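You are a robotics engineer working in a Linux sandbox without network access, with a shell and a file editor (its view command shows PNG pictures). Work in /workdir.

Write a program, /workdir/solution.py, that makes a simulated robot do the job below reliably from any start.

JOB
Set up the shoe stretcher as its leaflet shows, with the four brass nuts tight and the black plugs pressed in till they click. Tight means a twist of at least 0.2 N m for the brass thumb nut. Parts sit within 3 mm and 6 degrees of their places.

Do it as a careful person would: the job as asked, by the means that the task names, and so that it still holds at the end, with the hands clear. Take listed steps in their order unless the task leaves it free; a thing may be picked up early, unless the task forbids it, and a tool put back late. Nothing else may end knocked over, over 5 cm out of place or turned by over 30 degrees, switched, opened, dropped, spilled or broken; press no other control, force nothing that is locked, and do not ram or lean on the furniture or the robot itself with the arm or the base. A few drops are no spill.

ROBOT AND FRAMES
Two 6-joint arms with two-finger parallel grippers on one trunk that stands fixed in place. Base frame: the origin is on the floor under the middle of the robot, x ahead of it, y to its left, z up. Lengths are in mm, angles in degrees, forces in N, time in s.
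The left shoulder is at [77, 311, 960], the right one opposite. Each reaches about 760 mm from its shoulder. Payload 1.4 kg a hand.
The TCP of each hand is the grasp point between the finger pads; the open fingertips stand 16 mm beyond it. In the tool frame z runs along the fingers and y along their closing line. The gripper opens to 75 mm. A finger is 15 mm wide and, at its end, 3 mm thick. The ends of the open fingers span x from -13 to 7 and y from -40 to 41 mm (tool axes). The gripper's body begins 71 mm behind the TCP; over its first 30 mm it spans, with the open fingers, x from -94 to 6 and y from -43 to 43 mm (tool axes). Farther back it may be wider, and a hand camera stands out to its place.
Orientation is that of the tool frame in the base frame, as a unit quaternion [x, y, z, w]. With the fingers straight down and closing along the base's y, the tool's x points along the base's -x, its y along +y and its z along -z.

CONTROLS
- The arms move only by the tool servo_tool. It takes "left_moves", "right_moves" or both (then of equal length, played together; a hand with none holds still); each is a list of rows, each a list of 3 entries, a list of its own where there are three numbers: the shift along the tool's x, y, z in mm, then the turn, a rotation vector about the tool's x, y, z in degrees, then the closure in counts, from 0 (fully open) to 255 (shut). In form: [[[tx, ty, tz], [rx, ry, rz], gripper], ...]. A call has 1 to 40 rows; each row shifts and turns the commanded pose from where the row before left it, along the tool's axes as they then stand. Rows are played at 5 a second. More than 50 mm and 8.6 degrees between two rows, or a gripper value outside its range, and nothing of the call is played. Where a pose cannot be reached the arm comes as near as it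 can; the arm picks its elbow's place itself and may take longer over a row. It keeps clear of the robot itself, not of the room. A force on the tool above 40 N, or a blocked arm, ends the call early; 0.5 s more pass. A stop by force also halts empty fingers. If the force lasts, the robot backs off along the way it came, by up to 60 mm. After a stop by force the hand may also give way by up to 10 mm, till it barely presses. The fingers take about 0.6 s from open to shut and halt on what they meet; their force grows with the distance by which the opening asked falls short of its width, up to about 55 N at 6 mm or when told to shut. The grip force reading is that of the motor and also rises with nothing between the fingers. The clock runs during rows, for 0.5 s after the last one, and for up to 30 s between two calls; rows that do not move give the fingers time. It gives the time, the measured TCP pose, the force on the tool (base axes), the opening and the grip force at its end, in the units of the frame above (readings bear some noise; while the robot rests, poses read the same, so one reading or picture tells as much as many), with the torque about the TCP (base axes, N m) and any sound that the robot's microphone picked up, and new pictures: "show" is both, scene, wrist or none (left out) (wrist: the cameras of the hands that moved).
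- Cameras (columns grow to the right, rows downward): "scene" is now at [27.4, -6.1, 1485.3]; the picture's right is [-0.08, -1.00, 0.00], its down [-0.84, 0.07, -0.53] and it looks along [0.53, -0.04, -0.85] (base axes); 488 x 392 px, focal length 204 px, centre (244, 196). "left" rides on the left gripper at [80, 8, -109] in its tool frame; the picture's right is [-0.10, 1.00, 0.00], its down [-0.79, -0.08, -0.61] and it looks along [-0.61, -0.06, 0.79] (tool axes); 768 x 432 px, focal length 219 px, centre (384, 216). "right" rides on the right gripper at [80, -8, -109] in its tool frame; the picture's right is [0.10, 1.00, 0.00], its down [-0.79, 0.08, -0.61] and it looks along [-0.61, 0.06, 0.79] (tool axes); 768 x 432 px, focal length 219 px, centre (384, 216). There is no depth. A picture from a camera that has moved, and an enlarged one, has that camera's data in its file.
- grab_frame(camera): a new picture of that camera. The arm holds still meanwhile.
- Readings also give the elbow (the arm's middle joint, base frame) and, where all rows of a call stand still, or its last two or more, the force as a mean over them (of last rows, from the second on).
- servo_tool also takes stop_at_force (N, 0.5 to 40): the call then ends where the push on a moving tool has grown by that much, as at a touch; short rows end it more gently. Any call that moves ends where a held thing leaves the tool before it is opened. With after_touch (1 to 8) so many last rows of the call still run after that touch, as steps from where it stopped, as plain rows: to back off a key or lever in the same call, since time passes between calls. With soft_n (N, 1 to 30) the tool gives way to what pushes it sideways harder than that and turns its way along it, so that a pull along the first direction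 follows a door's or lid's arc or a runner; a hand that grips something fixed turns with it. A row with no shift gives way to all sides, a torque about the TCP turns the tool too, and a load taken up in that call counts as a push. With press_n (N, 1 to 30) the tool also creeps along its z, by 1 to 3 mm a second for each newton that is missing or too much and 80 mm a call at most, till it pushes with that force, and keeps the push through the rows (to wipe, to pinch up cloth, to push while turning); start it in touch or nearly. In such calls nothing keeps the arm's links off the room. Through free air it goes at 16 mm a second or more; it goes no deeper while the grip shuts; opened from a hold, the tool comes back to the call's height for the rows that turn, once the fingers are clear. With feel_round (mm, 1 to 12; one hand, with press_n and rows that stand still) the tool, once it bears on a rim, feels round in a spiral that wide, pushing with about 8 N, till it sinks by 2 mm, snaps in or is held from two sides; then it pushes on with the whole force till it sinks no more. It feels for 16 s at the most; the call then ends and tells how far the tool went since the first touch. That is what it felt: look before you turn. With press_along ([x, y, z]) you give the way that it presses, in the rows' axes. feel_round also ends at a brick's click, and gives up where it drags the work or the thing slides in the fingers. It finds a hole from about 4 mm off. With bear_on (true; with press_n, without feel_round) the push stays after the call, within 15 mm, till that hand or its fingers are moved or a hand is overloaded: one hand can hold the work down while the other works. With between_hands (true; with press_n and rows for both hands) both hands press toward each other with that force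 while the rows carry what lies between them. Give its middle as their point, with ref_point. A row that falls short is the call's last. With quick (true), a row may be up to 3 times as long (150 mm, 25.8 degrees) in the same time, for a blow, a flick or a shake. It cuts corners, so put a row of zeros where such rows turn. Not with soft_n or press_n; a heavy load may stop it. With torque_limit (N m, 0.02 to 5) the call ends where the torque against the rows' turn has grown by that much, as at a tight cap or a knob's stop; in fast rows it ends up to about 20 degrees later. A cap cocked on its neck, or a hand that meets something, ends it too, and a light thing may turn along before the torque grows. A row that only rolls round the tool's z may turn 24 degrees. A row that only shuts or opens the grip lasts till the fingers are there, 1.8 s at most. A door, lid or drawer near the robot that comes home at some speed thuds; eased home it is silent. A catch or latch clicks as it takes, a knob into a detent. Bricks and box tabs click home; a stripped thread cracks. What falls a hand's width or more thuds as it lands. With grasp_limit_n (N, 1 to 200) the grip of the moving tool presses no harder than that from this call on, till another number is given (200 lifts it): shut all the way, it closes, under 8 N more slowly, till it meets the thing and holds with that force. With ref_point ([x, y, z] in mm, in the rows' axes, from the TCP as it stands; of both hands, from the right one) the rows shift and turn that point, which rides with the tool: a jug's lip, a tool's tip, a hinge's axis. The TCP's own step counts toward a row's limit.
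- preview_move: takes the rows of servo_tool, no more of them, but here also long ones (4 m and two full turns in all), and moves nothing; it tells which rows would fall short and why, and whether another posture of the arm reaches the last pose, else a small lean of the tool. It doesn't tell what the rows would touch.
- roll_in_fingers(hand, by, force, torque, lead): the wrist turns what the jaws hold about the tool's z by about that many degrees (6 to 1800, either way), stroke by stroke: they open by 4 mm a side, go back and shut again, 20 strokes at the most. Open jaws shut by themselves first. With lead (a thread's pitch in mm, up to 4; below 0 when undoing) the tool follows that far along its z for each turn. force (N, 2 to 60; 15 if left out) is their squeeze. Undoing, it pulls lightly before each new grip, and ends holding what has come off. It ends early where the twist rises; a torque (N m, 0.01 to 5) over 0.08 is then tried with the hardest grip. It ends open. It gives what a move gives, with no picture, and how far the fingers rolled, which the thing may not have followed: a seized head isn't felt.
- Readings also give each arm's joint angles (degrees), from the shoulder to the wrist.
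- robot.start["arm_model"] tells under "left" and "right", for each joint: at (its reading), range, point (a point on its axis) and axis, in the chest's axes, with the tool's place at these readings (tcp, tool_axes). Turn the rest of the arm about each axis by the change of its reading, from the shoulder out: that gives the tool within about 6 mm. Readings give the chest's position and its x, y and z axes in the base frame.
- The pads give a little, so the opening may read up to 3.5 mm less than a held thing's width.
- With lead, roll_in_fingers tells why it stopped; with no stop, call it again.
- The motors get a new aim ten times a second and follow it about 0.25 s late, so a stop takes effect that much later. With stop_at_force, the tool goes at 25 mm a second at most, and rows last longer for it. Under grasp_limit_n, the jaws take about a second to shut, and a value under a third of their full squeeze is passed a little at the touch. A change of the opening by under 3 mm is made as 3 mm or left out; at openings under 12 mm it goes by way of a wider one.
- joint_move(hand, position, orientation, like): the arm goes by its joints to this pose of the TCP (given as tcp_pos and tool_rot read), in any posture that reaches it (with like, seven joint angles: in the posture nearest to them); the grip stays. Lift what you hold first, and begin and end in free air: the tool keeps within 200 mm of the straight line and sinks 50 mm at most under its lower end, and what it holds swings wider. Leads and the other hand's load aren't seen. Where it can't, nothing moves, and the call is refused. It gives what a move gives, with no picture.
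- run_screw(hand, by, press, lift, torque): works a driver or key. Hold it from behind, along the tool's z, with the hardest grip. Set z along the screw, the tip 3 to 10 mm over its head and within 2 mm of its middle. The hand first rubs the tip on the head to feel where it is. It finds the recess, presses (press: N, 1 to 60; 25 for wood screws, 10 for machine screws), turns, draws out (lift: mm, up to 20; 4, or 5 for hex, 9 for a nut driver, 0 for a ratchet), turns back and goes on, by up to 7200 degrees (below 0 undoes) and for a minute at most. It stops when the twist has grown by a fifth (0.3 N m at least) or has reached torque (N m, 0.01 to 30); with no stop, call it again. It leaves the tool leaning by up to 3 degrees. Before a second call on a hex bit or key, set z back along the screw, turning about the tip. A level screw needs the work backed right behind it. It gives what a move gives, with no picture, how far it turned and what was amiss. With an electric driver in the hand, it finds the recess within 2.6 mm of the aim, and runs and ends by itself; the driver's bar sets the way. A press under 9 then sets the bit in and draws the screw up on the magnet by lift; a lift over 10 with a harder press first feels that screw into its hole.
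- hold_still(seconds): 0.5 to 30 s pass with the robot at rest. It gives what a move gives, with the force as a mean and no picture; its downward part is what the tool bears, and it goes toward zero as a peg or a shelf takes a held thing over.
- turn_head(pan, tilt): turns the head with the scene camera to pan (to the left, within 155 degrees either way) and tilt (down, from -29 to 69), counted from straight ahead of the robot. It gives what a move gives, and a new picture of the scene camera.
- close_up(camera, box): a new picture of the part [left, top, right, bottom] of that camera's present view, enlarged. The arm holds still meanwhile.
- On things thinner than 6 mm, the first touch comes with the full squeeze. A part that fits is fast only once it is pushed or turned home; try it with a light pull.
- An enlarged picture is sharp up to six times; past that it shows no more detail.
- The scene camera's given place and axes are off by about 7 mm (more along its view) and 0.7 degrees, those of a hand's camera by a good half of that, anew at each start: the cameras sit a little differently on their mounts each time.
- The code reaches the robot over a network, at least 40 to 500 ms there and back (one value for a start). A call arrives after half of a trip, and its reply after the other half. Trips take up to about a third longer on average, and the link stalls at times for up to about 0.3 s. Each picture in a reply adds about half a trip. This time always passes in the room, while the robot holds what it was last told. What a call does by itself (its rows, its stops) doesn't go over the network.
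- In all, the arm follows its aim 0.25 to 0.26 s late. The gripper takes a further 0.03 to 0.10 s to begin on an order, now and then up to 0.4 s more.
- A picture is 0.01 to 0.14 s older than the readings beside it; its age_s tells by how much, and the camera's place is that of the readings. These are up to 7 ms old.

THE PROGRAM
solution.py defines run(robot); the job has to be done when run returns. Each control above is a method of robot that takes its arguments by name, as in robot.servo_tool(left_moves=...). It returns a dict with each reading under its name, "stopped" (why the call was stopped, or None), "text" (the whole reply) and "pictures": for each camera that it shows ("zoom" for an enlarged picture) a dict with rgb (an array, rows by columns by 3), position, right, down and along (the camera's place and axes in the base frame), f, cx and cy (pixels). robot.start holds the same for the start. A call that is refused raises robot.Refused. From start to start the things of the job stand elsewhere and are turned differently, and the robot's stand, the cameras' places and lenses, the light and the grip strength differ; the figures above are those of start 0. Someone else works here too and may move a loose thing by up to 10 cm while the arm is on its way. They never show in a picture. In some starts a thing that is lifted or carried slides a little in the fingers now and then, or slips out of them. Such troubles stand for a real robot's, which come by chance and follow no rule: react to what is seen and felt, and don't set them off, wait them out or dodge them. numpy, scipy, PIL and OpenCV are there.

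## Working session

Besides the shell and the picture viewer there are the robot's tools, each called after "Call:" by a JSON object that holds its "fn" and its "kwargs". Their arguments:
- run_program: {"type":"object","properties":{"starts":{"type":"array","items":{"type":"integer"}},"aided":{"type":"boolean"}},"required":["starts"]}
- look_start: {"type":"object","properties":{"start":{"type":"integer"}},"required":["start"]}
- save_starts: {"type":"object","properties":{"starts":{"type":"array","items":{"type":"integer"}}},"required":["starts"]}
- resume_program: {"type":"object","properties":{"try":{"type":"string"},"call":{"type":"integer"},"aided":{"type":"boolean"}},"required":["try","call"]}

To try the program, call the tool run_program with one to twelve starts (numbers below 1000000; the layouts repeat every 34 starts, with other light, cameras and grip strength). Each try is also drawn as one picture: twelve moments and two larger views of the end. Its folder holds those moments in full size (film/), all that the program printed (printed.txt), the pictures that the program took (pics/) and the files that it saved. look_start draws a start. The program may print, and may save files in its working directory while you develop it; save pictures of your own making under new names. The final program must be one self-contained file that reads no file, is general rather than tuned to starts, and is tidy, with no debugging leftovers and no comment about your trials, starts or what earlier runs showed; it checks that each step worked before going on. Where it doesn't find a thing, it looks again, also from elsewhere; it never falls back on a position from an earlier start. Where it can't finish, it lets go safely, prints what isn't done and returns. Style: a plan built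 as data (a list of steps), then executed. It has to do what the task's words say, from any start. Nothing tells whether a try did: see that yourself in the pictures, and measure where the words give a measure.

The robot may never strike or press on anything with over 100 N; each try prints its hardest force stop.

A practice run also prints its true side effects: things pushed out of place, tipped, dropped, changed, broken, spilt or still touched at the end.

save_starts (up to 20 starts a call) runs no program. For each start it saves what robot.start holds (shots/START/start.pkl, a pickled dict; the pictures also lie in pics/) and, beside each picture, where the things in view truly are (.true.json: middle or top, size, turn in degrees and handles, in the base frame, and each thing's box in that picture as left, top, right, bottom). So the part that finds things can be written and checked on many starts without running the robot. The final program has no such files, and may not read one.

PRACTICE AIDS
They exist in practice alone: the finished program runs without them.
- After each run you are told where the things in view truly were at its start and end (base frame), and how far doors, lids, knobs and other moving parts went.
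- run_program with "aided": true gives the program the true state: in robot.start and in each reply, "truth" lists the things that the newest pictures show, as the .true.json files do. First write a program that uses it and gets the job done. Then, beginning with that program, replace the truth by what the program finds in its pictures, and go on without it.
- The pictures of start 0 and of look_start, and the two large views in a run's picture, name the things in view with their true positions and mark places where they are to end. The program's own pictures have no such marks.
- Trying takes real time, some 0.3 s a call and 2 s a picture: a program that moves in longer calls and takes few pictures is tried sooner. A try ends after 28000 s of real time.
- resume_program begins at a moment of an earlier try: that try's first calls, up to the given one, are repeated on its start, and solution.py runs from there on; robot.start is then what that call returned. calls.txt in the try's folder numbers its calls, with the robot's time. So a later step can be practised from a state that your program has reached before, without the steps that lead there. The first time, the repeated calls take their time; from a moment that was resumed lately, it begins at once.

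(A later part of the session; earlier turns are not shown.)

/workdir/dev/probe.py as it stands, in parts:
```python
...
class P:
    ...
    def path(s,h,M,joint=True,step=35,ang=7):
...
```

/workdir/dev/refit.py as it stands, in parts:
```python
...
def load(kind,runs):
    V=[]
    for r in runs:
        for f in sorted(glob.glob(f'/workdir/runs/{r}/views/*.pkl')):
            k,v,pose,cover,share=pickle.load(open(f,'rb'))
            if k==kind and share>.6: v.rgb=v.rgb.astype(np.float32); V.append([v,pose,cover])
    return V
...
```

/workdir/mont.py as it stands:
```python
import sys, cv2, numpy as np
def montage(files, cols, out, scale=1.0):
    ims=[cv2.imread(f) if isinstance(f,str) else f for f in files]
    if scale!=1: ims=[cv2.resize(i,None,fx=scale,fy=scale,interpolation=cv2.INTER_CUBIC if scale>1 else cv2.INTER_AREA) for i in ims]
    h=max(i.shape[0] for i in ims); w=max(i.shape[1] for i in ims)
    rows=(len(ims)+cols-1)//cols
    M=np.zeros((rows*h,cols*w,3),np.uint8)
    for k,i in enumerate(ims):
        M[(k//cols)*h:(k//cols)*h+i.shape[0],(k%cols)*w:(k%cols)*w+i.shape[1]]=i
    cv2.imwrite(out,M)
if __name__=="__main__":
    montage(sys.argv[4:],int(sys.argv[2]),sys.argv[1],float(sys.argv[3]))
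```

Call:
{"fn": "run_program", "kwargs": {"starts": [0,2,4,5,8,9,10,11]}}

```text
start 0: the program ran to its end; ended at 980 s after 437 calls; force stops 0; side effects: none; picture: runs/049_start0/film.png
truly, at the start (base frame, mm): left outer toe half middle [616.0, 264.0, 753.0], turned -90.0 degrees; left inner toe half middle [627.0, 164.0, 753.0], turned -91.0 degrees; spreader wedge middle [702.0, 347.0, 753.0], turned 163.0 degrees; instep block middle [586.0, 365.0, 750.0], turned -16.0 degrees; heel riser middle [483.0, 220.0, 746.0], turned -94.0 degrees; heel block middle [347.0, 375.0, 757.0], turned 3.0 degrees; right outer toe half middle [690.0, -279.0, 753.0], turned -88.0 degrees; right inner toe half middle [621.0, -177.0, 753.0], turned -96.0 degrees; spreader wedge middle [481.0, -284.0, 753.0], turned 18.0 degrees; instep block middle [553.0, -285.0, 750.0], turned 8.0 degrees; heel riser middle [387.0, -185.0, 746.0], turned 106.0 degrees; heel block middle [401.0, -303.0, 757.0], turned -90.0 degrees; pressure plug middle [331.0, 269.0, 749.0], turned 94.0 degrees; pressure plug middle [514.0, 396.0, 749.0], turned 61.0 degrees; brass thumb nut middle [460.0, 119.0, 747.0], turned 109.0 degrees; brass thumb nut middle [342.0, 6.0, 747.0], turned 72.0 degrees
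truly, at the end (base frame, mm): left outer toe half middle [578.0, 71.0, 771.0], turned -90.0 degrees; left inner toe half middle [581.0, 23.0, 771.0], turned -90.0 degrees; spreader wedge middle [526.0, -86.0, 771.0], turned -90.0 degrees; instep block middle [586.0, 365.0, 750.0], turned -16.0 degrees; heel riser middle [426.0, 46.0, 764.0], turned -90.0 degrees; heel block middle [347.0, 375.0, 757.0], turned 3.0 degrees; right outer toe half middle [577.0, -111.0, 771.0], turned -90.0 degrees; right inner toe half middle [580.0, -62.0, 771.0], turned -90.0 degrees; spreader wedge middle [525.0, 46.0, 771.0], turned -92.0 degrees; instep block middle [553.0, -285.0, 750.0], turned 8.0 degrees; heel riser middle [425.0, -86.0, 764.0], turned -90.0 degrees; heel block middle [401.0, -303.0, 757.0], turned -90.0 degrees; pressure plug middle [514.0, 396.0, 749.0], turned 61.0 degrees; brass thumb nut middle [460.0, 119.0, 747.0], turned 109.0 degrees; brass thumb nut middle [342.0, 6.0, 747.0], turned 72.0 degrees; pressure plug middle [589.0, 21.0, 786.0], turned -138.0 degrees
fit the heel riser (right stretcher): the heel riser is not where it was
press the inner plug till it clicks (left stretcher): stopped in row 5 (left hand): the arm was blocked (hand on something outside); the commanded pose is now the measured one
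press the inner plug till it clicks (right stretcher): stopped in row 5 (right hand): the arm was blocked (hand on something outside); the commanded pose is now the measured one
stand a plug in the outer toe half (left stretcher): the plug is not where it was
stand a plug in the outer toe half (left stretcher): the plug is not where it was
stand a plug in the outer toe half (left stretcher): the plug is not where it was
stand a plug in the outer toe half (left stretcher): the plug is not where it was
stand a plug in the outer toe half (left stretcher): the plug is not where it was
stand a plug in the outer toe half (left stretcher): the plug is not where it was
FAILED 15 stand a plug in the outer toe half (left stretcher)

start 2: the program ran to its end; ended at 2188 s after 952 calls; force stops 1, the hardest at 40 N; side effects: none; picture: runs/049_start2/film.png
truly, at the start (base frame, mm): left outer toe half middle [535.0, 233.0, 753.0], turned -89.0 degrees; left inner toe half middle [582.0, 159.0, 753.0], turned -97.0 degrees; spreader wedge middle [302.0, 270.0, 753.0], turned -174.0 degrees; instep block middle [533.0, 378.0, 750.0], turned 14.0 degrees; heel riser middle [308.0, 161.0, 746.0], turned -106.0 degrees; heel block middle [244.0, 420.0, 757.0], turned 8.0 degrees; right outer toe half middle [524.0, -296.0, 753.0], turned -73.0 degrees; right inner toe half middle [495.0, -177.0, 753.0], turned -82.0 degrees; spreader wedge middle [297.0, -423.0, 753.0], turned 78.0 degrees; instep block middle [581.0, -391.0, 750.0], turned 91.0 degrees; heel riser middle [315.0, -189.0, 746.0], turned 83.0 degrees; heel block middle [322.0, -299.0, 757.0], turned 15.0 degrees; pressure plug middle [675.0, 273.0, 749.0], turned 25.0 degrees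; pressure plug middle [478.0, 301.0, 749.0], turned 37.0 degrees; brass thumb nut middle [254.0, -30.0, 747.0], turned 27.0 degrees; brass thumb nut middle [463.0, 361.0, 747.0], turned 55.0 degrees
truly, at the end (base frame, mm): left outer toe half middle [477.0, 71.0, 771.0], turned -90.0 degrees; left inner toe half middle [481.0, 22.0, 771.0], turned -90.0 degrees; instep block middle [430.0, 46.0, 794.0], turned -90.0 degrees; heel riser middle [326.0, 46.0, 764.0], turned -90.0 degrees; heel block middle [326.0, -86.0, 787.0], turned -90.0 degrees; right outer toe half middle [478.0, -110.0, 771.0], turned -90.0 degrees; right inner toe half middle [481.0, -62.0, 771.0], turned -90.0 degrees; instep block middle [430.0, -86.0, 794.0], turned -91.0 degrees; heel riser middle [326.0, -86.0, 764.0], turned -90.0 degrees; heel block middle [326.0, 46.0, 787.0], turned -90.0 degrees; pressure plug middle [480.0, 75.0, 786.0], turned 131.0 degrees; pressure plug middle [488.0, 20.0, 786.0], turned 90.0 degrees; brass thumb nut middle [254.0, -30.0, 747.0], turned 27.0 degrees; brass thumb nut middle [416.0, 46.0, 811.0], turned -58.0 degrees; pressure plug middle [489.0, -59.0, 786.0], turned -105.0 degrees; brass thumb nut middle [245.0, -351.0, 747.0], turned 77.0 degrees
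fit the heel block (right stretcher): stopped in row 7 (left hand): the held thing left the tool; the commanded pose is now the measured one
slip a nut over the heel post (left stretcher): stopped in row 4 (right hand): the force on the tool passed its limit at 40 N (the readings are from after the stop); the commanded pose is now the measured one
slip a nut over the heel post (left stretcher): the hand did not get to its place
slip a nut over the heel post (left stretcher): the hand did not get to its place
slip a nut over the heel post (left stretcher): the hand did not get to its place
slip a nut over the heel post (left stretcher): the hand did not get to its place
slip a nut over the heel post (left stretcher): the hand did not get to its place
FAILED 27 slip a nut over the heel post (left stretcher)

start 4: the program ran to its end; ended at 2578 s after 985 calls; force stops 0; side effects: none; picture: runs/049_start4/film.png
truly, at the start (base frame, mm): left outer toe half middle [541.0, 377.0, 753.0], turned -79.0 degrees; left inner toe half middle [574.0, 235.0, 753.0], turned -80.0 degrees; spreader wedge middle [658.0, 438.0, 753.0], turned -55.0 degrees; instep block middle [289.0, 376.0, 750.0], turned -128.0 degrees; heel riser middle [385.0, 251.0, 746.0], turned 169.0 degrees; heel block middle [406.0, 367.0, 757.0], turned -98.0 degrees; right outer toe half middle [544.0, -184.0, 753.0], turned -90.0 degrees; right inner toe half middle [580.0, -120.0, 753.0], turned -88.0 degrees; spreader wedge middle [589.0, -273.0, 753.0], turned 10.0 degrees; instep block middle [740.0, -284.0, 750.0], turned 160.0 degrees; heel riser middle [431.0, -96.0, 746.0], turned -102.0 degrees; heel block middle [407.0, -202.0, 757.0], turned -80.0 degrees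; pressure plug middle [589.0, 459.0, 749.0], turned -144.0 degrees; pressure plug middle [605.0, 514.0, 749.0], turned 6.0 degrees; brass thumb nut middle [454.0, 504.0, 747.0], turned 147.0 degrees; brass thumb nut middle [327.0, 506.0, 747.0], turned 128.0 degrees
truly, at the end (base frame, mm): left outer toe half middle [527.0, 170.0, 771.0], turned -90.0 degrees; left inner toe half middle [531.0, 122.0, 771.0], turned -90.0 degrees; instep block middle [480.0, 145.0, 794.0], turned -90.0 degrees; heel riser middle [375.0, 146.0, 764.0], turned -90.0 degrees; heel block middle [376.0, 146.0, 787.0], turned -90.0 degrees; right outer toe half middle [527.0, -11.0, 771.0], turned -90.0 degrees; right inner toe half middle [530.0, 37.0, 771.0], turned -89.0 degrees; spreader wedge middle [476.0, 13.0, 771.0], turned -90.0 degrees; instep block middle [479.0, 14.0, 794.0], turned -90.0 degrees; heel riser middle [376.0, 14.0, 764.0], turned -90.0 degrees; heel block middle [375.0, 14.0, 787.0], turned -90.0 degrees; pressure plug middle [538.0, 40.0, 786.0], turned -172.0 degrees; pressure plug middle [530.0, -15.0, 786.0], turned -162.0 degrees; brass thumb nut middle [366.0, 146.0, 811.0], turned -110.0 degrees; brass thumb nut middle [366.0, 14.0, 811.0], turned 34.0 degrees; pressure plug middle [538.0, 119.0, 786.0], turned 78.0 degrees
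fit the instep block (right stretcher): stopped in row 7 (right hand): the held thing left the tool; the commanded pose is now the measured one
fit the heel block (right stretcher): the heel block is not where it was
DONE

start 5: the program ran to its end; ended at 872 s after 437 calls; force stops 0; side effects: none; picture: runs/049_start5/film.png
truly, at the start (base frame, mm): left outer toe half middle [547.0, 230.0, 753.0], turned -87.0 degrees; left inner toe half middle [535.0, 135.0, 753.0], turned -88.0 degrees; spreader wedge middle [562.0, 357.0, 753.0], turned -97.0 degrees; instep block middle [653.0, 340.0, 750.0], turned -170.0 degrees; heel riser middle [398.0, 145.0, 746.0], turned -72.0 degrees; heel block middle [374.0, 252.0, 757.0], turned -3.0 degrees; right outer toe half middle [543.0, -325.0, 753.0], turned -86.0 degrees; right inner toe half middle [553.0, -215.0, 753.0], turned -97.0 degrees; spreader wedge middle [705.0, -258.0, 753.0], turned -61.0 degrees; instep block middle [684.0, -388.0, 750.0], turned 39.0 degrees; heel riser middle [413.0, -203.0, 746.0], turned -85.0 degrees; heel block middle [340.0, -290.0, 757.0], turned -98.0 degrees; pressure plug middle [292.0, 293.0, 749.0], turned 108.0 degrees; pressure plug middle [571.0, 299.0, 749.0], turned -149.0 degrees; brass thumb nut middle [296.0, 153.0, 747.0], turned 109.0 degrees; brass thumb nut middle [311.0, 349.0, 747.0], turned 111.0 degrees
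truly, at the end (base frame, mm): left outer toe half middle [528.0, 71.0, 771.0], turned -89.0 degrees; left inner toe half middle [531.0, 22.0, 771.0], turned -90.0 degrees; spreader wedge middle [476.0, 47.0, 771.0], turned -90.0 degrees; instep block middle [653.0, 340.0, 750.0], turned -170.0 degrees; heel riser middle [376.0, -86.0, 764.0], turned -90.0 degrees; heel block middle [374.0, 252.0, 757.0], turned -3.0 degrees; right outer toe half middle [528.0, -110.0, 771.0], turned -90.0 degrees; right inner toe half middle [531.0, -62.0, 771.0], turned -90.0 degrees; spreader wedge middle [476.0, -86.0, 771.0], turned -90.0 degrees; instep block middle [684.0, -388.0, 750.0], turned 39.0 degrees; heel riser middle [376.0, 46.0, 764.0], turned -90.0 degrees; heel block middle [340.0, -290.0, 757.0], turned -98.0 degrees; pressure plug middle [442.0, 176.0, 748.0], turned -138.0 degrees; pressure plug middle [538.0, 20.0, 786.0], turned -147.0 degrees; brass thumb nut middle [296.0, 153.0, 747.0], turned 109.0 degrees; brass thumb nut middle [311.0, 349.0, 747.0], turned 111.0 degrees
stand a plug in the inner toe half (left stretcher): the plug was missed
stand a plug in the inner toe half (left stretcher): the plug is not where it was
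stand a plug in the inner toe half (right stretcher): the plug is not where it was
stand a plug in the outer toe half (left stretcher): the plug is not where it was
stand a plug in the outer toe half (left stretcher): the plug is not where it was
stand a plug in the outer toe half (left stretcher): the plug is not where it was
stand a plug in the outer toe half (left stretcher): the plug is not where it was
stand a plug in the outer toe half (left stretcher): the plug is not where it was
stand a plug in the outer toe half (left stretcher): the plug is not where it was
FAILED 15 stand a plug in the outer toe half (left stretcher)

start 8: the program ran to its end; ended at 448 s after 268 calls; force stops 0; side effects: none; picture: runs/049_start8/film.png
truly, at the start (base frame, mm): left outer toe half middle [577.0, 221.0, 753.0], turned -77.0 degrees; left inner toe half middle [630.0, 120.0, 753.0], turned -97.0 degrees; spreader wedge middle [407.0, 204.0, 753.0], turned 96.0 degrees; instep block middle [640.0, 322.0, 750.0], turned 166.0 degrees; heel riser middle [479.0, 106.0, 746.0], turned 141.0 degrees; heel block middle [340.0, 101.0, 757.0], turned -157.0 degrees; right outer toe half middle [597.0, -358.0, 753.0], turned -80.0 degrees; right inner toe half middle [598.0, -258.0, 753.0], turned -90.0 degrees; spreader wedge middle [465.0, -230.0, 753.0], turned -32.0 degrees; instep block middle [747.0, -438.0, 750.0], turned 56.0 degrees; heel riser middle [347.0, -449.0, 746.0], turned 179.0 degrees; heel block middle [437.0, -330.0, 757.0], turned -66.0 degrees; pressure plug middle [336.0, 16.0, 749.0], turned -135.0 degrees; brass thumb nut middle [346.0, -30.0, 747.0], turned 155.0 degrees; brass thumb nut middle [342.0, 334.0, 747.0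], turned -118.0 degrees; pressure plug middle [337.0, -292.0, 749.0], turned 102.0 degrees
truly, at the end (base frame, mm): left outer toe half middle [577.0, 221.0, 753.0], turned -77.0 degrees; left inner toe half middle [580.0, -27.0, 771.0], turned -90.0 degrees; spreader wedge middle [526.0, -136.0, 771.0], turned -90.0 degrees; instep block middle [640.0, 322.0, 750.0], turned 166.0 degrees; heel riser middle [427.0, -4.0, 764.0], turned -89.0 degrees; heel block middle [340.0, 101.0, 757.0], turned -157.0 degrees; right outer toe half middle [597.0, -358.0, 753.0], turned -80.0 degrees; right inner toe half middle [594.0, -257.0, 753.0], turned -90.0 degrees; spreader wedge middle [525.0, -4.0, 771.0], turned -90.0 degrees; instep block middle [747.0, -438.0, 750.0], turned 56.0 degrees; heel riser middle [425.0, -136.0, 764.0], turned -91.0 degrees; heel block middle [437.0, -330.0, 757.0], turned -66.0 degrees; pressure plug middle [705.0, 191.0, 749.0], turned -117.0 degrees; brass thumb nut middle [346.0, -30.0, 747.0], turned 155.0 degrees; brass thumb nut middle [342.0, 334.0, 747.0], turned -118.0 degrees; pressure plug middle [337.0, -292.0, 749.0], turned 102.0 degrees
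fit the inner toe half (right stretcher): stopped in row 7 (right hand): the held thing left the tool; the commanded pose is now the measured one
fit the inner toe half (right stretcher): the base plate was not found
fit the inner toe half (right stretcher): the base plate was not found
fit the inner toe half (right stretcher): the base plate was not found
fit the inner toe half (right stretcher): the base plate was not found
fit the inner toe half (right stretcher): the base plate was not found
FAILED 8 fit the inner toe half (right stretcher)

start 9: the program ran to its end; ended at 2585 s after 1069 calls; force stops 1, the hardest at 40 N; side effects: none; picture: runs/049_start9/film.png
truly, at the start (base frame, mm): left outer toe half middle [596.0, 251.0, 753.0], turned -81.0 degrees; left inner toe half middle [597.0, 145.0, 753.0], turned -71.0 degrees; spreader wedge middle [400.0, 385.0, 753.0], turned 103.0 degrees; instep block middle [617.0, 367.0, 750.0], turned 159.0 degrees; heel riser middle [417.0, 166.0, 746.0], turned -109.0 degrees; heel block middle [449.0, 259.0, 757.0], turned -96.0 degrees; right outer toe half middle [578.0, -296.0, 753.0], turned -95.0 degrees; right inner toe half middle [616.0, -190.0, 753.0], turned -100.0 degrees; spreader wedge middle [638.0, -404.0, 753.0], turned 8.0 degrees; instep block middle [725.0, -372.0, 750.0], turned -39.0 degrees; heel riser middle [447.0, -199.0, 746.0], turned -111.0 degrees; heel block middle [445.0, -305.0, 757.0], turned -97.0 degrees; pressure plug middle [353.0, 253.0, 749.0], turned 151.0 degrees; pressure plug middle [495.0, 384.0, 749.0], turned 2.0 degrees; brass thumb nut middle [537.0, 320.0, 747.0], turned 58.0 degrees; brass thumb nut middle [334.0, 87.0, 747.0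], turned 128.0 degrees
truly, at the end (base frame, mm): left outer toe half middle [578.0, 71.0, 771.0], turned -90.0 degrees; left inner toe half middle [581.0, 23.0, 771.0], turned -90.0 degrees; spreader wedge middle [525.0, -86.0, 771.0], turned -91.0 degrees; instep block middle [530.0, 46.0, 794.0], turned -90.0 degrees; heel riser middle [426.0, 45.0, 764.0], turned -90.0 degrees; heel block middle [426.0, 45.0, 787.0], turned -90.0 degrees; right outer toe half middle [577.0, -110.0, 771.0], turned -90.0 degrees; right inner toe half middle [581.0, -62.0, 771.0], turned -90.0 degrees; spreader wedge middle [525.0, 46.0, 771.0], turned -90.0 degrees; instep block middle [529.0, -86.0, 794.0], turned -87.0 degrees; heel riser middle [426.0, -86.0, 764.0], turned -90.0 degrees; heel block middle [426.0, -86.0, 787.0], turned -90.0 degrees; pressure plug middle [589.0, 20.0, 786.0], turned 91.0 degrees; pressure plug middle [579.0, -114.0, 786.0], turned -143.0 degrees; brass thumb nut middle [416.0, -86.0, 811.0], turned 8.0 degrees; brass thumb nut middle [516.0, 46.0, 811.0], turned 92.0 degrees
press the inner plug till it clicks (left stretcher): stopped in row 4 (left hand): the force on the tool passed its limit at 40 N (the readings are from after the stop); the commanded pose is now the measured one
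press the inner plug till it clicks (left stretcher): stopped in row 5 (left hand): the arm was blocked (hand on something outside); the commanded pose is now the measured one
press the inner plug till it clicks (left stretcher): stopped in row 5 (left hand): the arm was blocked (hand on something outside); the commanded pose is now the measured one
press the inner plug till it clicks (right stretcher): stopped in row 5 (right hand): the arm was blocked (hand on something outside); the commanded pose is now the measured one
stand a plug in the outer toe half (left stretcher): the plug is not where it was
stand a plug in the outer toe half (right stretcher): the plug is not where it was
fit the instep block (right stretcher): stopped in row 6 (right hand): the held thing left the tool; the commanded pose is now the measured one
DONE

start 10: the program ran to its end; ended at 2516 s after 1010 calls; force stops 0; side effects: none; picture: runs/049_start10/film.png
truly, at the start (base frame, mm): left outer toe half middle [535.0, 318.0, 753.0], turned -73.0 degrees; left inner toe half middle [555.0, 231.0, 753.0], turned -90.0 degrees; spreader wedge middle [694.0, 300.0, 753.0], turned 11.0 degrees; instep block middle [725.0, 441.0, 750.0], turned -95.0 degrees; heel riser middle [394.0, 265.0, 746.0], turned 101.0 degrees; heel block middle [396.0, 365.0, 757.0], turned -94.0 degrees; right outer toe half middle [542.0, -181.0, 753.0], turned -86.0 degrees; right inner toe half middle [555.0, -107.0, 753.0], turned -88.0 degrees; spreader wedge middle [293.0, -262.0, 753.0], turned -84.0 degrees; instep block middle [596.0, -275.0, 750.0], turned 101.0 degrees; heel riser middle [415.0, -129.0, 746.0], turned -172.0 degrees; heel block middle [317.0, -189.0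, 757.0], turned -114.0 degrees; pressure plug middle [563.0, 398.0, 749.0], turned -157.0 degrees; pressure plug middle [377.0, 478.0, 749.0], turned 179.0 degrees; brass thumb nut middle [307.0, 554.0, 747.0], turned 128.0 degrees; brass thumb nut middle [324.0, 336.0, 747.0], turned -168.0 degrees
truly, at the end (base frame, mm): left outer toe half middle [528.0, 171.0, 771.0], turned -90.0 degrees; left inner toe half middle [531.0, 122.0, 771.0], turned -90.0 degrees; spreader wedge middle [475.0, 146.0, 771.0], turned -90.0 degrees; instep block middle [480.0, 147.0, 794.0], turned -90.0 degrees; heel riser middle [375.0, 14.0, 764.0], turned -91.0 degrees; heel block middle [376.0, 146.0, 787.0], turned -90.0 degrees; right outer toe half middle [527.0, -11.0, 771.0], turned -90.0 degrees; right inner toe half middle [531.0, 38.0, 771.0], turned -90.0 degrees; spreader wedge middle [476.0, 14.0, 771.0], turned -90.0 degrees; instep block middle [480.0, 14.0, 794.0], turned -90.0 degrees; heel riser middle [376.0, 146.0, 764.0], turned -90.0 degrees; heel block middle [377.0, 15.0, 787.0], turned -90.0 degrees; brass thumb nut middle [366.0, 14.0, 811.0], turned 167.0 degrees; brass thumb nut middle [366.0, 146.0, 811.0], turned 127.0 degrees; pressure plug middle [530.0, -15.0, 786.0], turned -161.0 degrees; pressure plug middle [539.0, 41.0, 786.0], turned -97.0 degrees
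fit the outer toe half (left stretcher): stopped in row 7 (left hand): the held thing left the tool; the commanded pose is now the measured one
fit the outer toe half (right stretcher): stopped in row 7 (right hand): the held thing left the tool; the commanded pose is now the measured one
DONE

start 11: the program ran to its end; ended at 468 s after 252 calls; force stops 1, the hardest at 40 N; side effects: none; picture: runs/049_start11/film.png
truly, at the start (base frame, mm): left outer toe half middle [556.0, 181.0, 753.0], turned -77.0 degrees; left inner toe half middle [561.0, 84.0, 753.0], turned -87.0 degrees; spreader wedge middle [324.0, 328.0, 753.0], turned 88.0 degrees; instep block middle [606.0, 342.0, 750.0], turned 10.0 degrees; heel riser middle [415.0, 157.0, 746.0], turned -89.0 degrees; heel block middle [323.0, 93.0, 757.0], turned 79.0 degrees; right outer toe half middle [539.0, -325.0, 753.0], turned -91.0 degrees; right inner toe half middle [559.0, -219.0, 753.0], turned -93.0 degrees; spreader wedge middle [271.0, -405.0, 753.0], turned 139.0 degrees; instep block middle [568.0, -412.0, 750.0], turned -101.0 degrees; heel riser middle [379.0, -231.0, 746.0], turned -103.0 degrees; heel block middle [406.0, -343.0, 757.0], turned -76.0 degrees; pressure plug middle [549.0, 273.0, 749.0], turned 147.0 degrees; pressure plug middle [466.0, 254.0, 749.0], turned -30.0 degrees; brass thumb nut middle [286.0, -66.0, 747.0], turned -177.0 degrees; brass thumb nut middle [309.0, 204.0, 747.0], turned 1.0 degrees
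truly, at the end (base frame, mm): left outer toe half middle [556.0, 181.0, 753.0], turned -77.0 degrees; left inner toe half middle [530.0, -26.0, 771.0], turned -90.0 degrees; spreader wedge middle [475.0, -4.0, 771.0], turned -90.0 degrees; instep block middle [606.0, 342.0, 750.0], turned 10.0 degrees; heel riser middle [376.0, -4.0, 764.0], turned -90.0 degrees; heel block middle [323.0, 93.0, 757.0], turned 79.0 degrees; right outer toe half middle [539.0, -325.0, 753.0], turned -91.0 degrees; right inner toe half middle [559.0, -237.0, 753.0], turned -84.0 degrees; spreader wedge middle [475.0, -135.0, 771.0], turned -90.0 degrees; instep block middle [568.0, -412.0, 750.0], turned -101.0 degrees; heel riser middle [375.0, -135.0, 764.0], turned -89.0 degrees; heel block middle [406.0, -343.0, 757.0], turned -76.0 degrees; brass thumb nut middle [286.0, -66.0, 747.0], turned -177.0 degrees; brass thumb nut middle [309.0, 204.0, 747.0], turned 1.0 degrees; pressure plug middle [730.0, -283.0, 749.0], turned -9.0 degrees; pressure plug middle [643.0, -285.0, 749.0], turned -35.0 degrees
fit the inner toe half (right stretcher): stopped in row 9 (right hand): the force on the tool passed its limit at 40 N (the readings are from after the stop); the commanded pose is now the measured one
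fit the inner toe half (right stretcher): the base plate was not found
fit the inner toe half (right stretcher): the base plate was not found
fit the inner toe half (right stretcher): the base plate was not found
fit the inner toe half (right stretcher): the base plate was not found
fit the inner toe half (right stretcher): the base plate was not found
FAILED 8 fit the inner toe half (right stretcher)
```

```bash
cd /workdir/runs; for d in 049_* 05[0-9]_*; do echo "== $d"; cat $d/printed.txt | cut -c1-220 | head -20; done
```

```text
== 049_start0
fit the heel riser (right stretcher): the heel riser is not where it was
press the inner plug till it clicks (left stretcher): stopped in row 5 (left hand): the arm was blocked (hand on something outside); the commanded pose is now the measured one
press the inner plug till it clicks (right stretcher): stopped in row 5 (right hand): the arm was blocked (hand on something outside); the commanded pose is now the measured one
stand a plug in the outer toe half (left stretcher): the plug is not where it was
stand a plug in the outer toe half (left stretcher): the plug is not where it was
stand a plug in the outer toe half (left stretcher): the plug is not where it was
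stand a plug in the outer toe half (left stretcher): the plug is not where it was
stand a plug in the outer toe half (left stretcher): the plug is not where it was
stand a plug in the outer toe half (left stretcher): the plug is not where it was
FAILED 15 stand a plug in the outer toe half (left stretcher)
== 049_start10
fit the outer toe half (left stretcher): stopped in row 7 (left hand): the held thing left the tool; the commanded pose is now the measured one
fit the outer toe half (right stretcher): stopped in row 7 (right hand): the held thing left the tool; the commanded pose is now the measured one
DONE
== 049_start11
fit the inner toe half (right stretcher): stopped in row 9 (right hand): the force on the tool passed its limit at 40 N (the readings are from after the stop); the commanded pose is now the measured one
fit the inner toe half (right stretcher): the base plate was not found
fit the inner toe half (right stretcher): the base plate was not found
fit the inner toe half (right stretcher): the base plate was not found
fit the inner toe half (right stretcher): the base plate was not found
fit the inner toe half (right stretcher): the base plate was not found
FAILED 8 fit the inner toe half (right stretcher)
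== 049_start2
fit the heel block (right stretcher): stopped in row 7 (left hand): the held thing left the tool; the commanded pose is now the measured one
slip a nut over the heel post (left stretcher): stopped in row 4 (right hand): the force on the tool passed its limit at 40 N (the readings are from after the stop); the commanded pose is now the measured one
slip a nut over the heel post (left stretcher): the hand did not get to its place
slip a nut over the heel post (left stretcher): the hand did not get to its place
slip a nut over the heel post (left stretcher): the hand did not get to its place
slip a nut over the heel post (left stretcher): the hand did not get to its place
slip a nut over the heel post (left stretcher): the hand did not get to its place
FAILED 27 slip a nut over the heel post (left stretcher)
== 049_start4
fit the instep block (right stretcher): stopped in row 7 (right hand): the held thing left the tool; the commanded pose is now the measured one
fit the heel block (right stretcher): the heel block is not where it was
DONE
== 049_start5
stand a plug in the inner toe half (left stretcher): the plug was missed
stand a plug in the inner toe half (left stretcher): the plug is not where it was
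stand a plug in the inner toe half (right stretcher): the plug is not where it was
stand a plug in the outer toe half (left stretcher): the plug is not where it was
stand a plug in the outer toe half (left stretcher): the plug is not where it was
stand a plug in the outer toe half (left stretcher): the plug is not where it was
stand a plug in the outer toe half (left stretcher): the plug is not where it was
stand a plug in the outer toe half (left stretcher): the plug is not where it was
stand a plug in the outer toe half (left stretcher): the plug is not where it was
FAILED 15 stand a plug in the outer toe half (left stretcher)
== 049_start8
fit the inner toe half (right stretcher): stopped in row 7 (right hand): the held thing left the tool; the commanded pose is now the measured one
fit the inner toe half (right stretcher): the base plate was not found
fit the inner toe half (right stretcher): the base plate was not found
fit the inner toe half (right stretcher): the base plate was not found
fit the inner toe half (right stretcher): the base plate was not found
fit the inner toe half (right stretcher): the base plate was not found
FAILED 8 fit the inner toe half (right stretcher)
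== 049_start9
press the inner plug till it clicks (left stretcher): stopped in row 4 (left hand): the force on the tool passed its limit at 40 N (the readings are from after the stop); the commanded pose is now the measured one
press the inner plug till it clicks (left stretcher): stopped in row 5 (left hand): the arm was blocked (hand on something outside); the commanded pose is now the measured one
press the inner plug till it clicks (left stretcher): stopped in row 5 (left hand): the arm was blocked (hand on something outside); the commanded pose is now the measured one
press the inner plug till it clicks (right stretcher): stopped in row 5 (right hand): the arm was blocked (hand on something outside); the commanded pose is now the measured one
stand a plug in the outer toe half (left stretcher): the plug is not where it was
stand a plug in the outer toe half (right stretcher): the plug is not where it was
fit the instep block (right stretcher): stopped in row 6 (right hand): the held thing left the tool; the commanded pose is now the measured one
DONE
== 05[0-9]_*cat: '05[0-9]_*/printed.txt': No such file or directory
```

```bash
cd /workdir
cd runs/049_start8; tail -32 notes.txt | cut -c1-200; ls pics | tail -12; cd ../049_start11;  tail -32 notes.txt | cut -c1-200; ls pics | tail -4
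```

```text
162 STEP 6 fit the spreader wedge (right stretcher) True clock 337 cpu 1
162 CHECKPOINT s6
162 route left inner toe left 2.56 0.50 0.60 True True
166 loose left inner toe 1.00 1.00 [-3.   3.5 -1.1 -0.2  0.1 -0.1]
166 route left inner toe left 2.56 0.50 0.60 True True
169 sink [ 0.3 -2.   1.2] [0. 0. 0.]
170 sink [-0.3  0.   0.3] [ 0.1 -1.1  0.7]
171 gripped 41.00 41.47
173 held left inner toe 0.98 1.00 [-0.   0.4 -1.2  0.1 -0.7  0.4]
173 fit cost 1.85
176 plate 0.69 0.55 346.95 [-1.6  0.   0.3 -0.  -0.  -0.1]
177 held left inner toe 0.88 1.00 [ 0.2 -0.2  0.3 -0.  -1.1  0.1]
179 peck [-1.5  1.7 -4.7] [0. 0.] [ 0.  -1.1  0.8] [ 0.3  0.4 -0. ] [0.  0.3 3.3]
180 down 0 10.60 [ 0.7  0.1  9.2 -0.2 -3.8 -0. ] [ 0.3 -1.2  5.2]
181 down 1 10.60 [-1.6 -0.  -3.6 -0.5 -3.3  0.6] [-3.4  4.7  2.5]
184 fitted left inner toe 0.90 0.79 183.76 [-1.5  1.1  2.2 -0.4  0.2  0.4]
184 STEP 7 fit the inner toe half (left stretcher) True clock 393 cpu 1
184 CHECKPOINT s7
184 route right inner toe right 0.81 0.33 0.41 True True
188 loose right inner toe 0.95 0.90 [-0.6 -2.2  0.5 -0.2 -0.1  0.1]
188 route right inner toe right 0.81 0.33 0.41 True True
191 sink [0.3 2.3 2.1] [0. 0. 0.]
192 sink [0.6 1.4 0.7] [0.2 1.2 1.2]
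193 gripped 41.10 41.47
194    ! servo_tool stopped in row 7 (right hand): the held thing left the tool; the commanded pose is now the measured one
196 TROUBLE fit the inner toe half (right stretcher) stopped in row 7 (right hand): the held thing left the tool; the commanded pose is now the measured one
212 TROUBLE fit the inner toe half (right stretcher) the base plate was not found
226 TROUBLE fit the inner toe half (right stretcher) the base plate was not found
240 TROUBLE fit the inner toe half (right stretcher) the base plate was not found
254 TROUBLE fit the inner toe half (right stretcher) the base plate was not found
268 TROUBLE fit the inner toe half (right stretcher) the base plate was not found
268 STEP 8 fit the inner toe half (right stretcher) False clock 0 cpu 2
298_zoom.json
298_zoom.png
299_zoom.json
299_zoom.png
300_zoom.json
300_zoom.png
301_zoom.json
301_zoom.png
302_zoom.json
302_zoom.png
303_zoom.json
303_zoom.png
148 sink [ 0.7 -0.6  2.9] [0. 0. 0.]
149 sink [ 0.2 -0.1  0.6] [ 0.4 -0.3  1.6]
150 gripped 41.00 41.29
152 held left inner toe 0.92 0.83 [-1.3  0.1  0.9 -0.5 -0.5  0.1]
152 fit cost 0.86
154 plate 0.78 0.76 468.30 [ 0.4 -1.6 -0.1  0.  -0.  -0.1]
155 held left inner toe 0.88 0.82 [-0.  -0.   0.1  0.2  0.1 -0. ]
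157 peck [-4.6 -1.  -1.5] [0. 0.] [ 0.5 -0.3  1.8] [ 0.3  0.4 -0.3] [-1.3 -0.4  4.2]
159 peck [-2.8 -1.  -3. ] [0. 0.] [-0.7 -0.6  1.8] [-0.   0.3 -0.5] [ 0.2 -1.3  4.2]
160 down 0 10.60 [ 0.5 -1.5 11.4 -0.1 -4.1 -0.2] [-0.5 -0.5  5.4]
161 down 1 10.60 [-0.4  0.2 -0.5  0.6 -3.6  0.6] [-5.6  6.1  1.8]
164 fitted left inner toe 0.95 0.99 225.68 [-1.6  0.9  1.9 -0.5  0.3  0.5]
164 STEP 7 fit the inner toe half (left stretcher) True clock 387 cpu 1
164 CHECKPOINT s7
164 route right inner toe right 6.91 3.58 0.27 False False
168 loose right inner toe 0.98 0.92 [-0.3 -1.9  0.7  0.3 -0.3 -0. ]
168 route right inner toe right 6.91 3.58 0.27 False False
170 sink [-2.2  1.  -3.4] [0. 0. 0.]
172 sink [ 0.4 -0.1 -1.6] [-1.2  0.7 -1.9]
173 sink [ 1.2 -0.2  0.5] [-1.1  0.6 -2.5]
174 gripped 41.00 43.81
176 held right inner toe 0.96 1.00 [-0.7 -0.3 -0.1  2.3 -0.2  0.4]
176 fit cost 0.26
176 set down 0.28 3.33 [  82. -180.    0.]
178    ! servo_tool stopped in row 9 (right hand): the force on the tool passed its limit at 40 N (the readings are from after the stop); the commanded pose is now the measured one
180 TROUBLE fit the inner toe half (right stretcher) stopped in row 9 (right hand): the force on the tool passed its limit at 40 N (the readings are from after the stop); the commanded pose is now the
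196 TROUBLE fit the inner toe half (right stretcher) the base plate was not found
210 TROUBLE fit the inner toe half (right stretcher) the base plate was not found
224 TROUBLE fit the inner toe half (right stretcher) the base plate was not found
238 TROUBLE fit the inner toe half (right stretcher) the base plate was not found
252 TROUBLE fit the inner toe half (right stretcher) the base plate was not found
252 STEP 8 fit the inner toe half (right stretcher) False clock 0 cpu 2
287_zoom.json
287_zoom.png
288_zoom.json
288_zoom.png
```

```bash
cd /workdir && cat > dev/lg.py <<'E'
import sys,pickle; sys.path.insert(0,'/workdir/dev')
from core import *
np.set_printoptions(precision=1,suppress=True,linewidth=220)
run,a,b,h=sys.argv[1],int(sys.argv[2]),int(sys.argv[3]),sys.argv[4]
for l in pickle.load(open(f'/workdir/runs/{run}/log.pkl','rb')):
    if a<=l['n']<=b and h+'_tcp_pos' in l:
        print(l['n'],l['call'][:5],len(l['kw'].get(h+'_moves',())),'tcp',np.array(l[h+'_tcp_pos']),'cmd',l['cmd'][h][:3,3],'q',l['q'][h],'F',np.array(l[h+'_force']),'gap',l[h+'_finger_gap'],(l['stopped'] or '')[:60],l.get('heard',''))
E
python3 dev/lg.py 049_start11 173 183 right; echo; cd runs; grep -B14 -A3 -m1 "force on the tool" 049_start2/notes.txt | cut -c1-170; tail -12 049_start2/notes.txt | cut -c1-150
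```

```text
173 servo 6 tcp [ 556.2 -222.6  773.4] cmd [ 551.  -223.9  758.4] q [ 4.5 62.6 56.8 49.4 79.9 12.1] F [0.5 1.  2.4] gap 57.9  
174 servo 6 tcp [ 556.1 -222.4  773.1] cmd [ 551.  -223.9  758.4] q [ 4.5 62.6 56.8 49.4 79.8 12.1] F [-2.1  0.   5.2] gap 41.0  
175 servo 8 tcp [ 551.9 -223.3  793.5] cmd [ 562.9 -225.7  824.7] q [ 4.4 60.8 55.6 53.3 79.8 12.1] F [-1.4  0.3 -4.2] gap 41.0  
177 servo 7 tcp [ 550.  -256.   809.4] cmd [ 549.4 -252.1  807.4] q [ 1.  60.3 52.7 58.3 79.1  5.5] F [-12.   -1.2  -0.7] gap 41.0  
178 servo 10 tcp [ 555.8 -254.9  780.9] cmd [ 549.  -246.6  757.6] q [ 0.8 62.2 55.9 51.8 78.2  5.7] F [ 1.2 -0.1 -0.6] gap 11.2 stopped in row 9 (right hand): the force on the tool passed  
179 joint 0 tcp [ 556.  -254.7  781.8] cmd [ 549.  -246.6  757.6] q [ 0.8 62.1 55.8 51.9 78.2  5.8] F [-8.5  0.   0.4] gap 0.0  
180 joint 0 tcp [ 556.3 -255.   782.2] cmd [ 556.  -254.7  781.8] q [ 0.7 62.1 55.8 51.8 78.1  5.8] F [-1.  -0.5  1. ] gap 0.0  
181 servo 4 tcp [ 556.4 -255.3  782.3] cmd [ 556.  -254.7  781.8] q [ 0.7 62.1 55.8 51.8 78.1  5.8] F [ 0.  -0.6  0.5] gap 12.2  
182 servo 25 tcp [ 171.  -492.2 1015.6] cmd [ 162.6 -486.8 1014.6] q [-59.9 -10.3 104.9  75.   90.1  -0.1] F [ 1.8 -3.6  2.2] gap 12.2  
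183 turn_ 0 tcp [ 170.8 -492.1 1015.5] cmd [ 162.6 -486.8 1014.6] q [-59.9 -10.3 105.   75.   90.1  -0.1] F [ 1.2 -2.4  1.9] gap 12.2  

799 wind 0.61
803 fitted nut 0.98 1.00 110.93 [-1.1  1.   0.2 -0.2 -1.   0. ]
803 STEP 26 tighten the instep nut (right stretcher) True clock 1921 cpu 1
803 CHECKPOINT s26
803 route nut right 1.40 0.75 0.20 True True
806 loose nut 0.98 1.00 [ 0.5  1.4 -5.9  0.1  0.  -0. ]
806 route nut right 1.27 0.73 0.20 True True
808 sink [-0.7  2.8 -0.4] [0. 0. 0.]
809 sink [0.1 1.  3.8] [-1.6 -0.1 -0.2]
811 sink [-1.5  1.3  3.6] [-1.9  0.   1.1]
813 sink [-0.1 -0.4  3.6] [-2.4 -0.4  2.2]
815 sink [-0.   0.2  3.3] [-2.3 -0.4  3.3]
817 sink [-0.1 -0.4  3. ] [-2.4 -0.4  4.3]
819 sink [ 0.6 -1.   3. ] [-2.3 -0.5  5.2]
821    ! servo_tool stopped in row 4 (right hand): the force on the tool passed its limit at 40 N (the readings are from after the stop); the commanded pose is now the me
823 TROUBLE slip a nut over the heel post (left stretcher) stopped in row 4 (right hand): the force on the tool passed its limit at 40 N (the readings are from after the 
823 route nut right 1.27 0.73 0.20 True True
826 loose nut 0.92 1.00 [ 0.4  0.2 -6.   0.2  0.  -0. ]
934 sink [ 0.4 -0.2 -4.8] [-2.3  0.1  4.6]
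936 sink [ 0.3 -0.3 -3.6] [-2.3  0.2  3.4]
937 sink [-1.5  2.7  3.7] [-2.1  0.3  2.3]
939 sink [ 0.  -1.1  3.2] [-3.  -0.   3.4]
941 sink [-0.9  1.6  3.5] [-2.7 -0.1  4.4]
943 sink [ 0.8 -1.5  3.1] [-3.2 -0.3  5.4]
945 sink [ 0.3 -0.4  2.9] [-2.7 -0.1  6.4]
947 sink [0.1 0.4 3.1] [-2.6 -0.   7. ]
949 sink [-0.8 -0.3  3. ] [-2.7 -0.   7. ]
951 sink [-0.  -0.4  2.8] [-2.6 -0.3  7. ]
951 TROUBLE slip a nut over the heel post (left stretcher) the hand did not get to its place
951 STEP 27 slip a nut over the heel post (left stretcher) False clock 2181 cpu 16
```

```bash
cd /workdir/runs; for s in 0 5 9; do echo == $s; grep -E "loose plug|TROUBLE" 049_start$s/notes.txt | cut -c1-110 | head -24; done; python3 - <<'E'
import re,glob,collections,numpy as np
Z=collections.defaultdict(list)
for f in sorted(glob.glob('049_*/notes.txt')):
    row=[]
    for l in open(f):
        m=re.match(r'\d+ loose (.*?) ([\d.]+) ([\d.]+) \[(.*)\]',l)
        if m and float(m[2])>.6: z=float(m[4].split()[2]); Z[m[1]].append(z); row.append("%s%.1f"%(m[1].split()[-1][0],z))
    print(f[4:11],*row)
for k,v in Z.items(): print(k,len(v),np.mean(v).round(1),np.std(v).round(1))
E
```

```text
== 0
75 TROUBLE fit the heel riser (right stretcher) the heel riser is not where it was
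290 loose plug 1.00 0.00 [-1.2  1.7 -0.6 -0.   0.   0.1]
328 TROUBLE press the inner plug till it clicks (left stretcher) stopped in row 5 (left hand): the arm was blo
333 loose plug 1.00 0.00 [-1.6  2.2  0.6 -0.   0.1 -0.4]
361 TROUBLE press the inner plug till it clicks (right stretcher) stopped in row 5 (right hand): the arm was b
366 loose plug 0.41 0.00 [1.7 2.4 0.2 0.  0.  1.6]
366 TROUBLE stand a plug in the outer toe half (left stretcher) the plug is not where it was
380 loose plug 0.42 0.00 [1.5 2.8 0.1 0.  0.  1.8]
380 TROUBLE stand a plug in the outer toe half (left stretcher) the plug is not where it was
394 loose plug 0.47 0.00 [ 1.5  2.6 -0.1  0.   0.   0.4]
394 TROUBLE stand a plug in the outer toe half (left stretcher) the plug is not where it was
408 loose plug 0.46 0.00 [ 1.3  3.  -0.2  0.   0.   0. ]
408 TROUBLE stand a plug in the outer toe half (left stretcher) the plug is not where it was
422 loose plug 0.41 0.00 [1.6 2.6 0.1 0.  0.  1.4]
422 TROUBLE stand a plug in the outer toe half (left stretcher) the plug is not where it was
436 loose plug 0.35 0.00 [ 1.  -0.8  0.1  0.   0.   4.8]
436 TROUBLE stand a plug in the outer toe half (left stretcher) the plug is not where it was
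== 5
249 loose plug 0.99 0.00 [ 0.2  1.8 -0.2 -0.  -0.  -2.3]
256 TROUBLE stand a plug in the inner toe half (left stretcher) the plug was missed
259 loose plug 0.00 0.00 [-0. -0. -0.  0. -0.  0.]
259 TROUBLE stand a plug in the inner toe half (left stretcher) the plug is not where it was
271 loose plug 0.93 0.00 [-0.5 -1.6 -0.5 -0.   0.   0.3]
313 loose plug 0.56 0.00 [ 0.9 -1.9 -0.8  0.  -0.  -2.9]
313 TROUBLE stand a plug in the inner toe half (right stretcher) the plug is not where it was
326 loose plug 1.00 0.00 [-0.6 -1.7  0.1  0.   0.   1.9]
360 loose plug 0.53 0.00 [-1.7  1.1  0.3  0.  -0.  -2.7]
360 TROUBLE stand a plug in the outer toe half (left stretcher) the plug is not where it was
372 loose plug 1.00 0.00 [ 0.1  1.5 -0.4 -0.   0.1 -1.3]
388 loose plug 0.60 0.00 [ 0.3 -2.3 -0.5 -0.  -0.  -1.2]
388 TROUBLE stand a plug in the outer toe half (left stretcher) the plug is not where it was
400 loose plug 0.59 0.00 [-0.7 -0.9 -0.5 -0.  -0.   8.1]
400 TROUBLE stand a plug in the outer toe half (left stretcher) the plug is not where it was
412 loose plug 0.59 0.00 [ 0.3 -0.4 -0.5 -0.  -0.   7.8]
412 TROUBLE stand a plug in the outer toe half (left stretcher) the plug is not where it was
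424 loose plug 0.59 0.00 [ 0.3 -0.4 -0.5 -0.  -0.   7.6]
424 TROUBLE stand a plug in the outer toe half (left stretcher) the plug is not where it was
436 loose plug 0.58 0.00 [-1.2 -0.9 -0.5 -0.  -0.   7.3]
436 TROUBLE stand a plug in the outer toe half (left stretcher) the plug is not where it was
== 9
309 loose plug 1.00 0.00 [ 0.6  1.9  0.2 -0.   0.  -0.3]
324 loose plug 1.00 0.00 [-0.6  3.1  0.1 -0.   0.   0.1]
359 TROUBLE press the inner plug till it clicks (left stretcher) stopped in row 4 (left hand): the force on th
371 TROUBLE press the inner plug till it clicks (left stretcher) stopped in row 5 (left hand): the arm was blo
390 TROUBLE press the inner plug till it clicks (left stretcher) stopped in row 5 (left hand): the arm was blo
407 loose plug 0.95 0.00 [-1.8 -1.3 -0.5  0.   0.   0.4]
442 TROUBLE press the inner plug till it clicks (right stretcher) stopped in row 5 (right hand): the arm was b
448 loose plug 0.50 0.00 [ 1.1  1.1  0.4 -0.  -0.  -1.9]
448 TROUBLE stand a plug in the outer toe half (left stretcher) the plug is not where it was
462 loose plug 1.00 0.00 [-1.7 -0.9 -0.4  0.   0.   1.3]
495 loose plug 0.62 0.00 [-1.5 -0.8 -0.8 -0.   0.  -2. ]
509 loose plug 0.30 0.00 [ 2.5 -0.2  0.2  0.   0.   0. ]
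509 TROUBLE stand a plug in the outer toe half (right stretcher) the plug is not where it was
524 loose plug 1.00 0.00 [-1.1  3.1  1.1 -0.  -0.  -1. ]
546 loose plug 1.00 0.00 [-1.3  1.4 -1.2  0.   0.   0.2]
628 TROUBLE fit the instep block (right stretcher) stopped in row 6 (right hand): the held thing left the tool
start0/ r0.9 r0.4 r0.9 w0.3 w-1.5 w0.0 w-0.4 t-0.4 t-0.3 t0.5 t0.6 p-0.6 p0.6
start10 r-0.1 r0.2 r0.5 w0.5 w-3.6 w0.5 t1.1 t1.9 t0.9 t1.0 t0.6 t1.4 t0.6 t0.9 p-0.2 p0.4 p-0.9 p-0.2 p0.9 p-0.7 p-2.3 p-0.6 b0.5 b-0.3 b-0.7 b0.6 b0.8 n-1.6 n-0.9 n-2.1 n-1.8
start11 r0.2 r0.5 w1.0 w1.0 t0.4 t0.7
start2/ r-0.1 r-0.2 r0.6 w-0.3 w-0.4 w0.2 w-0.3 t-0.3 t0.2 t0.3 t-1.1 p0.4 p0.2 p-0.0 p-0.3 p-0.7 p-1.1 p-1.2 b-1.4 b-0.6 b-1.0 b-0.2 b-0.1 b0.1 n-0.6 n-1.9 n-5.9 n-6.0 n-5.9 n-6.1 n-6.0 n-5.8
start4/ r0.1 r0.8 w-1.4 w0.5 w-1.5 t0.7 t0.6 t0.1 t0.6 p0.6 p-0.4 p-1.0 p-1.0 p-0.1 p-0.7 p-0.0 p-0.6 b-1.0 b-0.9 b-0.5 b-1.3 b-0.3 b0.4 b-0.4 n-1.5 n-0.9 n-2.2 n-3.3
start5/ r0.6 r1.0 w-1.9 w0.5 t0.6 t0.4 t0.1 t-0.2 p-0.2 p-0.5 p0.1 p-0.4
start8/ r-0.3 r1.6 w-0.0 w-1.4 w0.1 t-1.1 t0.5
start9/ r0.2 r0.5 r0.1 w0.4 w0.3 w0.8 w1.0 t0.6 t1.2 t0.6 t-0.3 p0.2 p0.1 p-0.5 p-0.4 p-0.8 p1.1 p-1.2 b-1.4 b-0.8 b-0.1 b-1.1 b-1.4 b-0.1 b-0.6 n-1.2 n-1.0 n-0.7 n-1.8
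heel riser 20 0.4 0.5
wedge 25 -0.2 1.1
left inner toe 9 0.4 0.8
right inner toe 8 0.5 0.4
left outer toe 8 0.6 0.4
right outer toe 7 0.2 0.7
plug 36 -0.3 0.7
instep block 15 -0.8 0.5
heel block 10 0.0 0.4
nut 20 -2.9 2.1
```

```bash
cd /workdir; python3 mont.py v/m.png 3 0.5 runs/049_start0/ov/0366.jpg runs/049_start5/ov/0259.jpg runs/049_start5/ov/0313.jpg runs/049_start5/ov/0388.jpg runs/049_start9/ov/0448.jpg runs/049_start9/ov/0509.jpg; sed -n '/^24[5-9] /p;/^25[0-9] /p' runs/049_start5/notes.txt | cut -c1-150
```

```text
245 fitted right outer toe 0.79 0.91 264.96 [ 1.3 -0.3  1.5 -0.4 -0.3 -0.5]
245 STEP 10 fit the outer toe half (right stretcher) True clock 506 cpu 1
245 CHECKPOINT s10
245 route plug left 3.72 0.71 1.20 True True
249 loose plug 0.99 0.00 [ 0.2  1.8 -0.2 -0.  -0.  -2.3]
249 route plug left 3.72 0.70 1.20 True True
251 sink [-1.4 -0.7 -1.7] [0. 0. 0.]
252 sink [-1.1 -0.5 -0.9] [-0.4 -0.7 -1. ]
253 touched 0.00
254 gripped 0.00 18.00
256 TROUBLE stand a plug in the inner toe half (left stretcher) the plug was missed
256 route plug left 3.72 0.70 1.20 True True
259 loose plug 0.00 0.00 [-0. -0. -0.  0. -0.  0.]
259 TROUBLE stand a plug in the inner toe half (left stretcher) the plug is not where it was
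```

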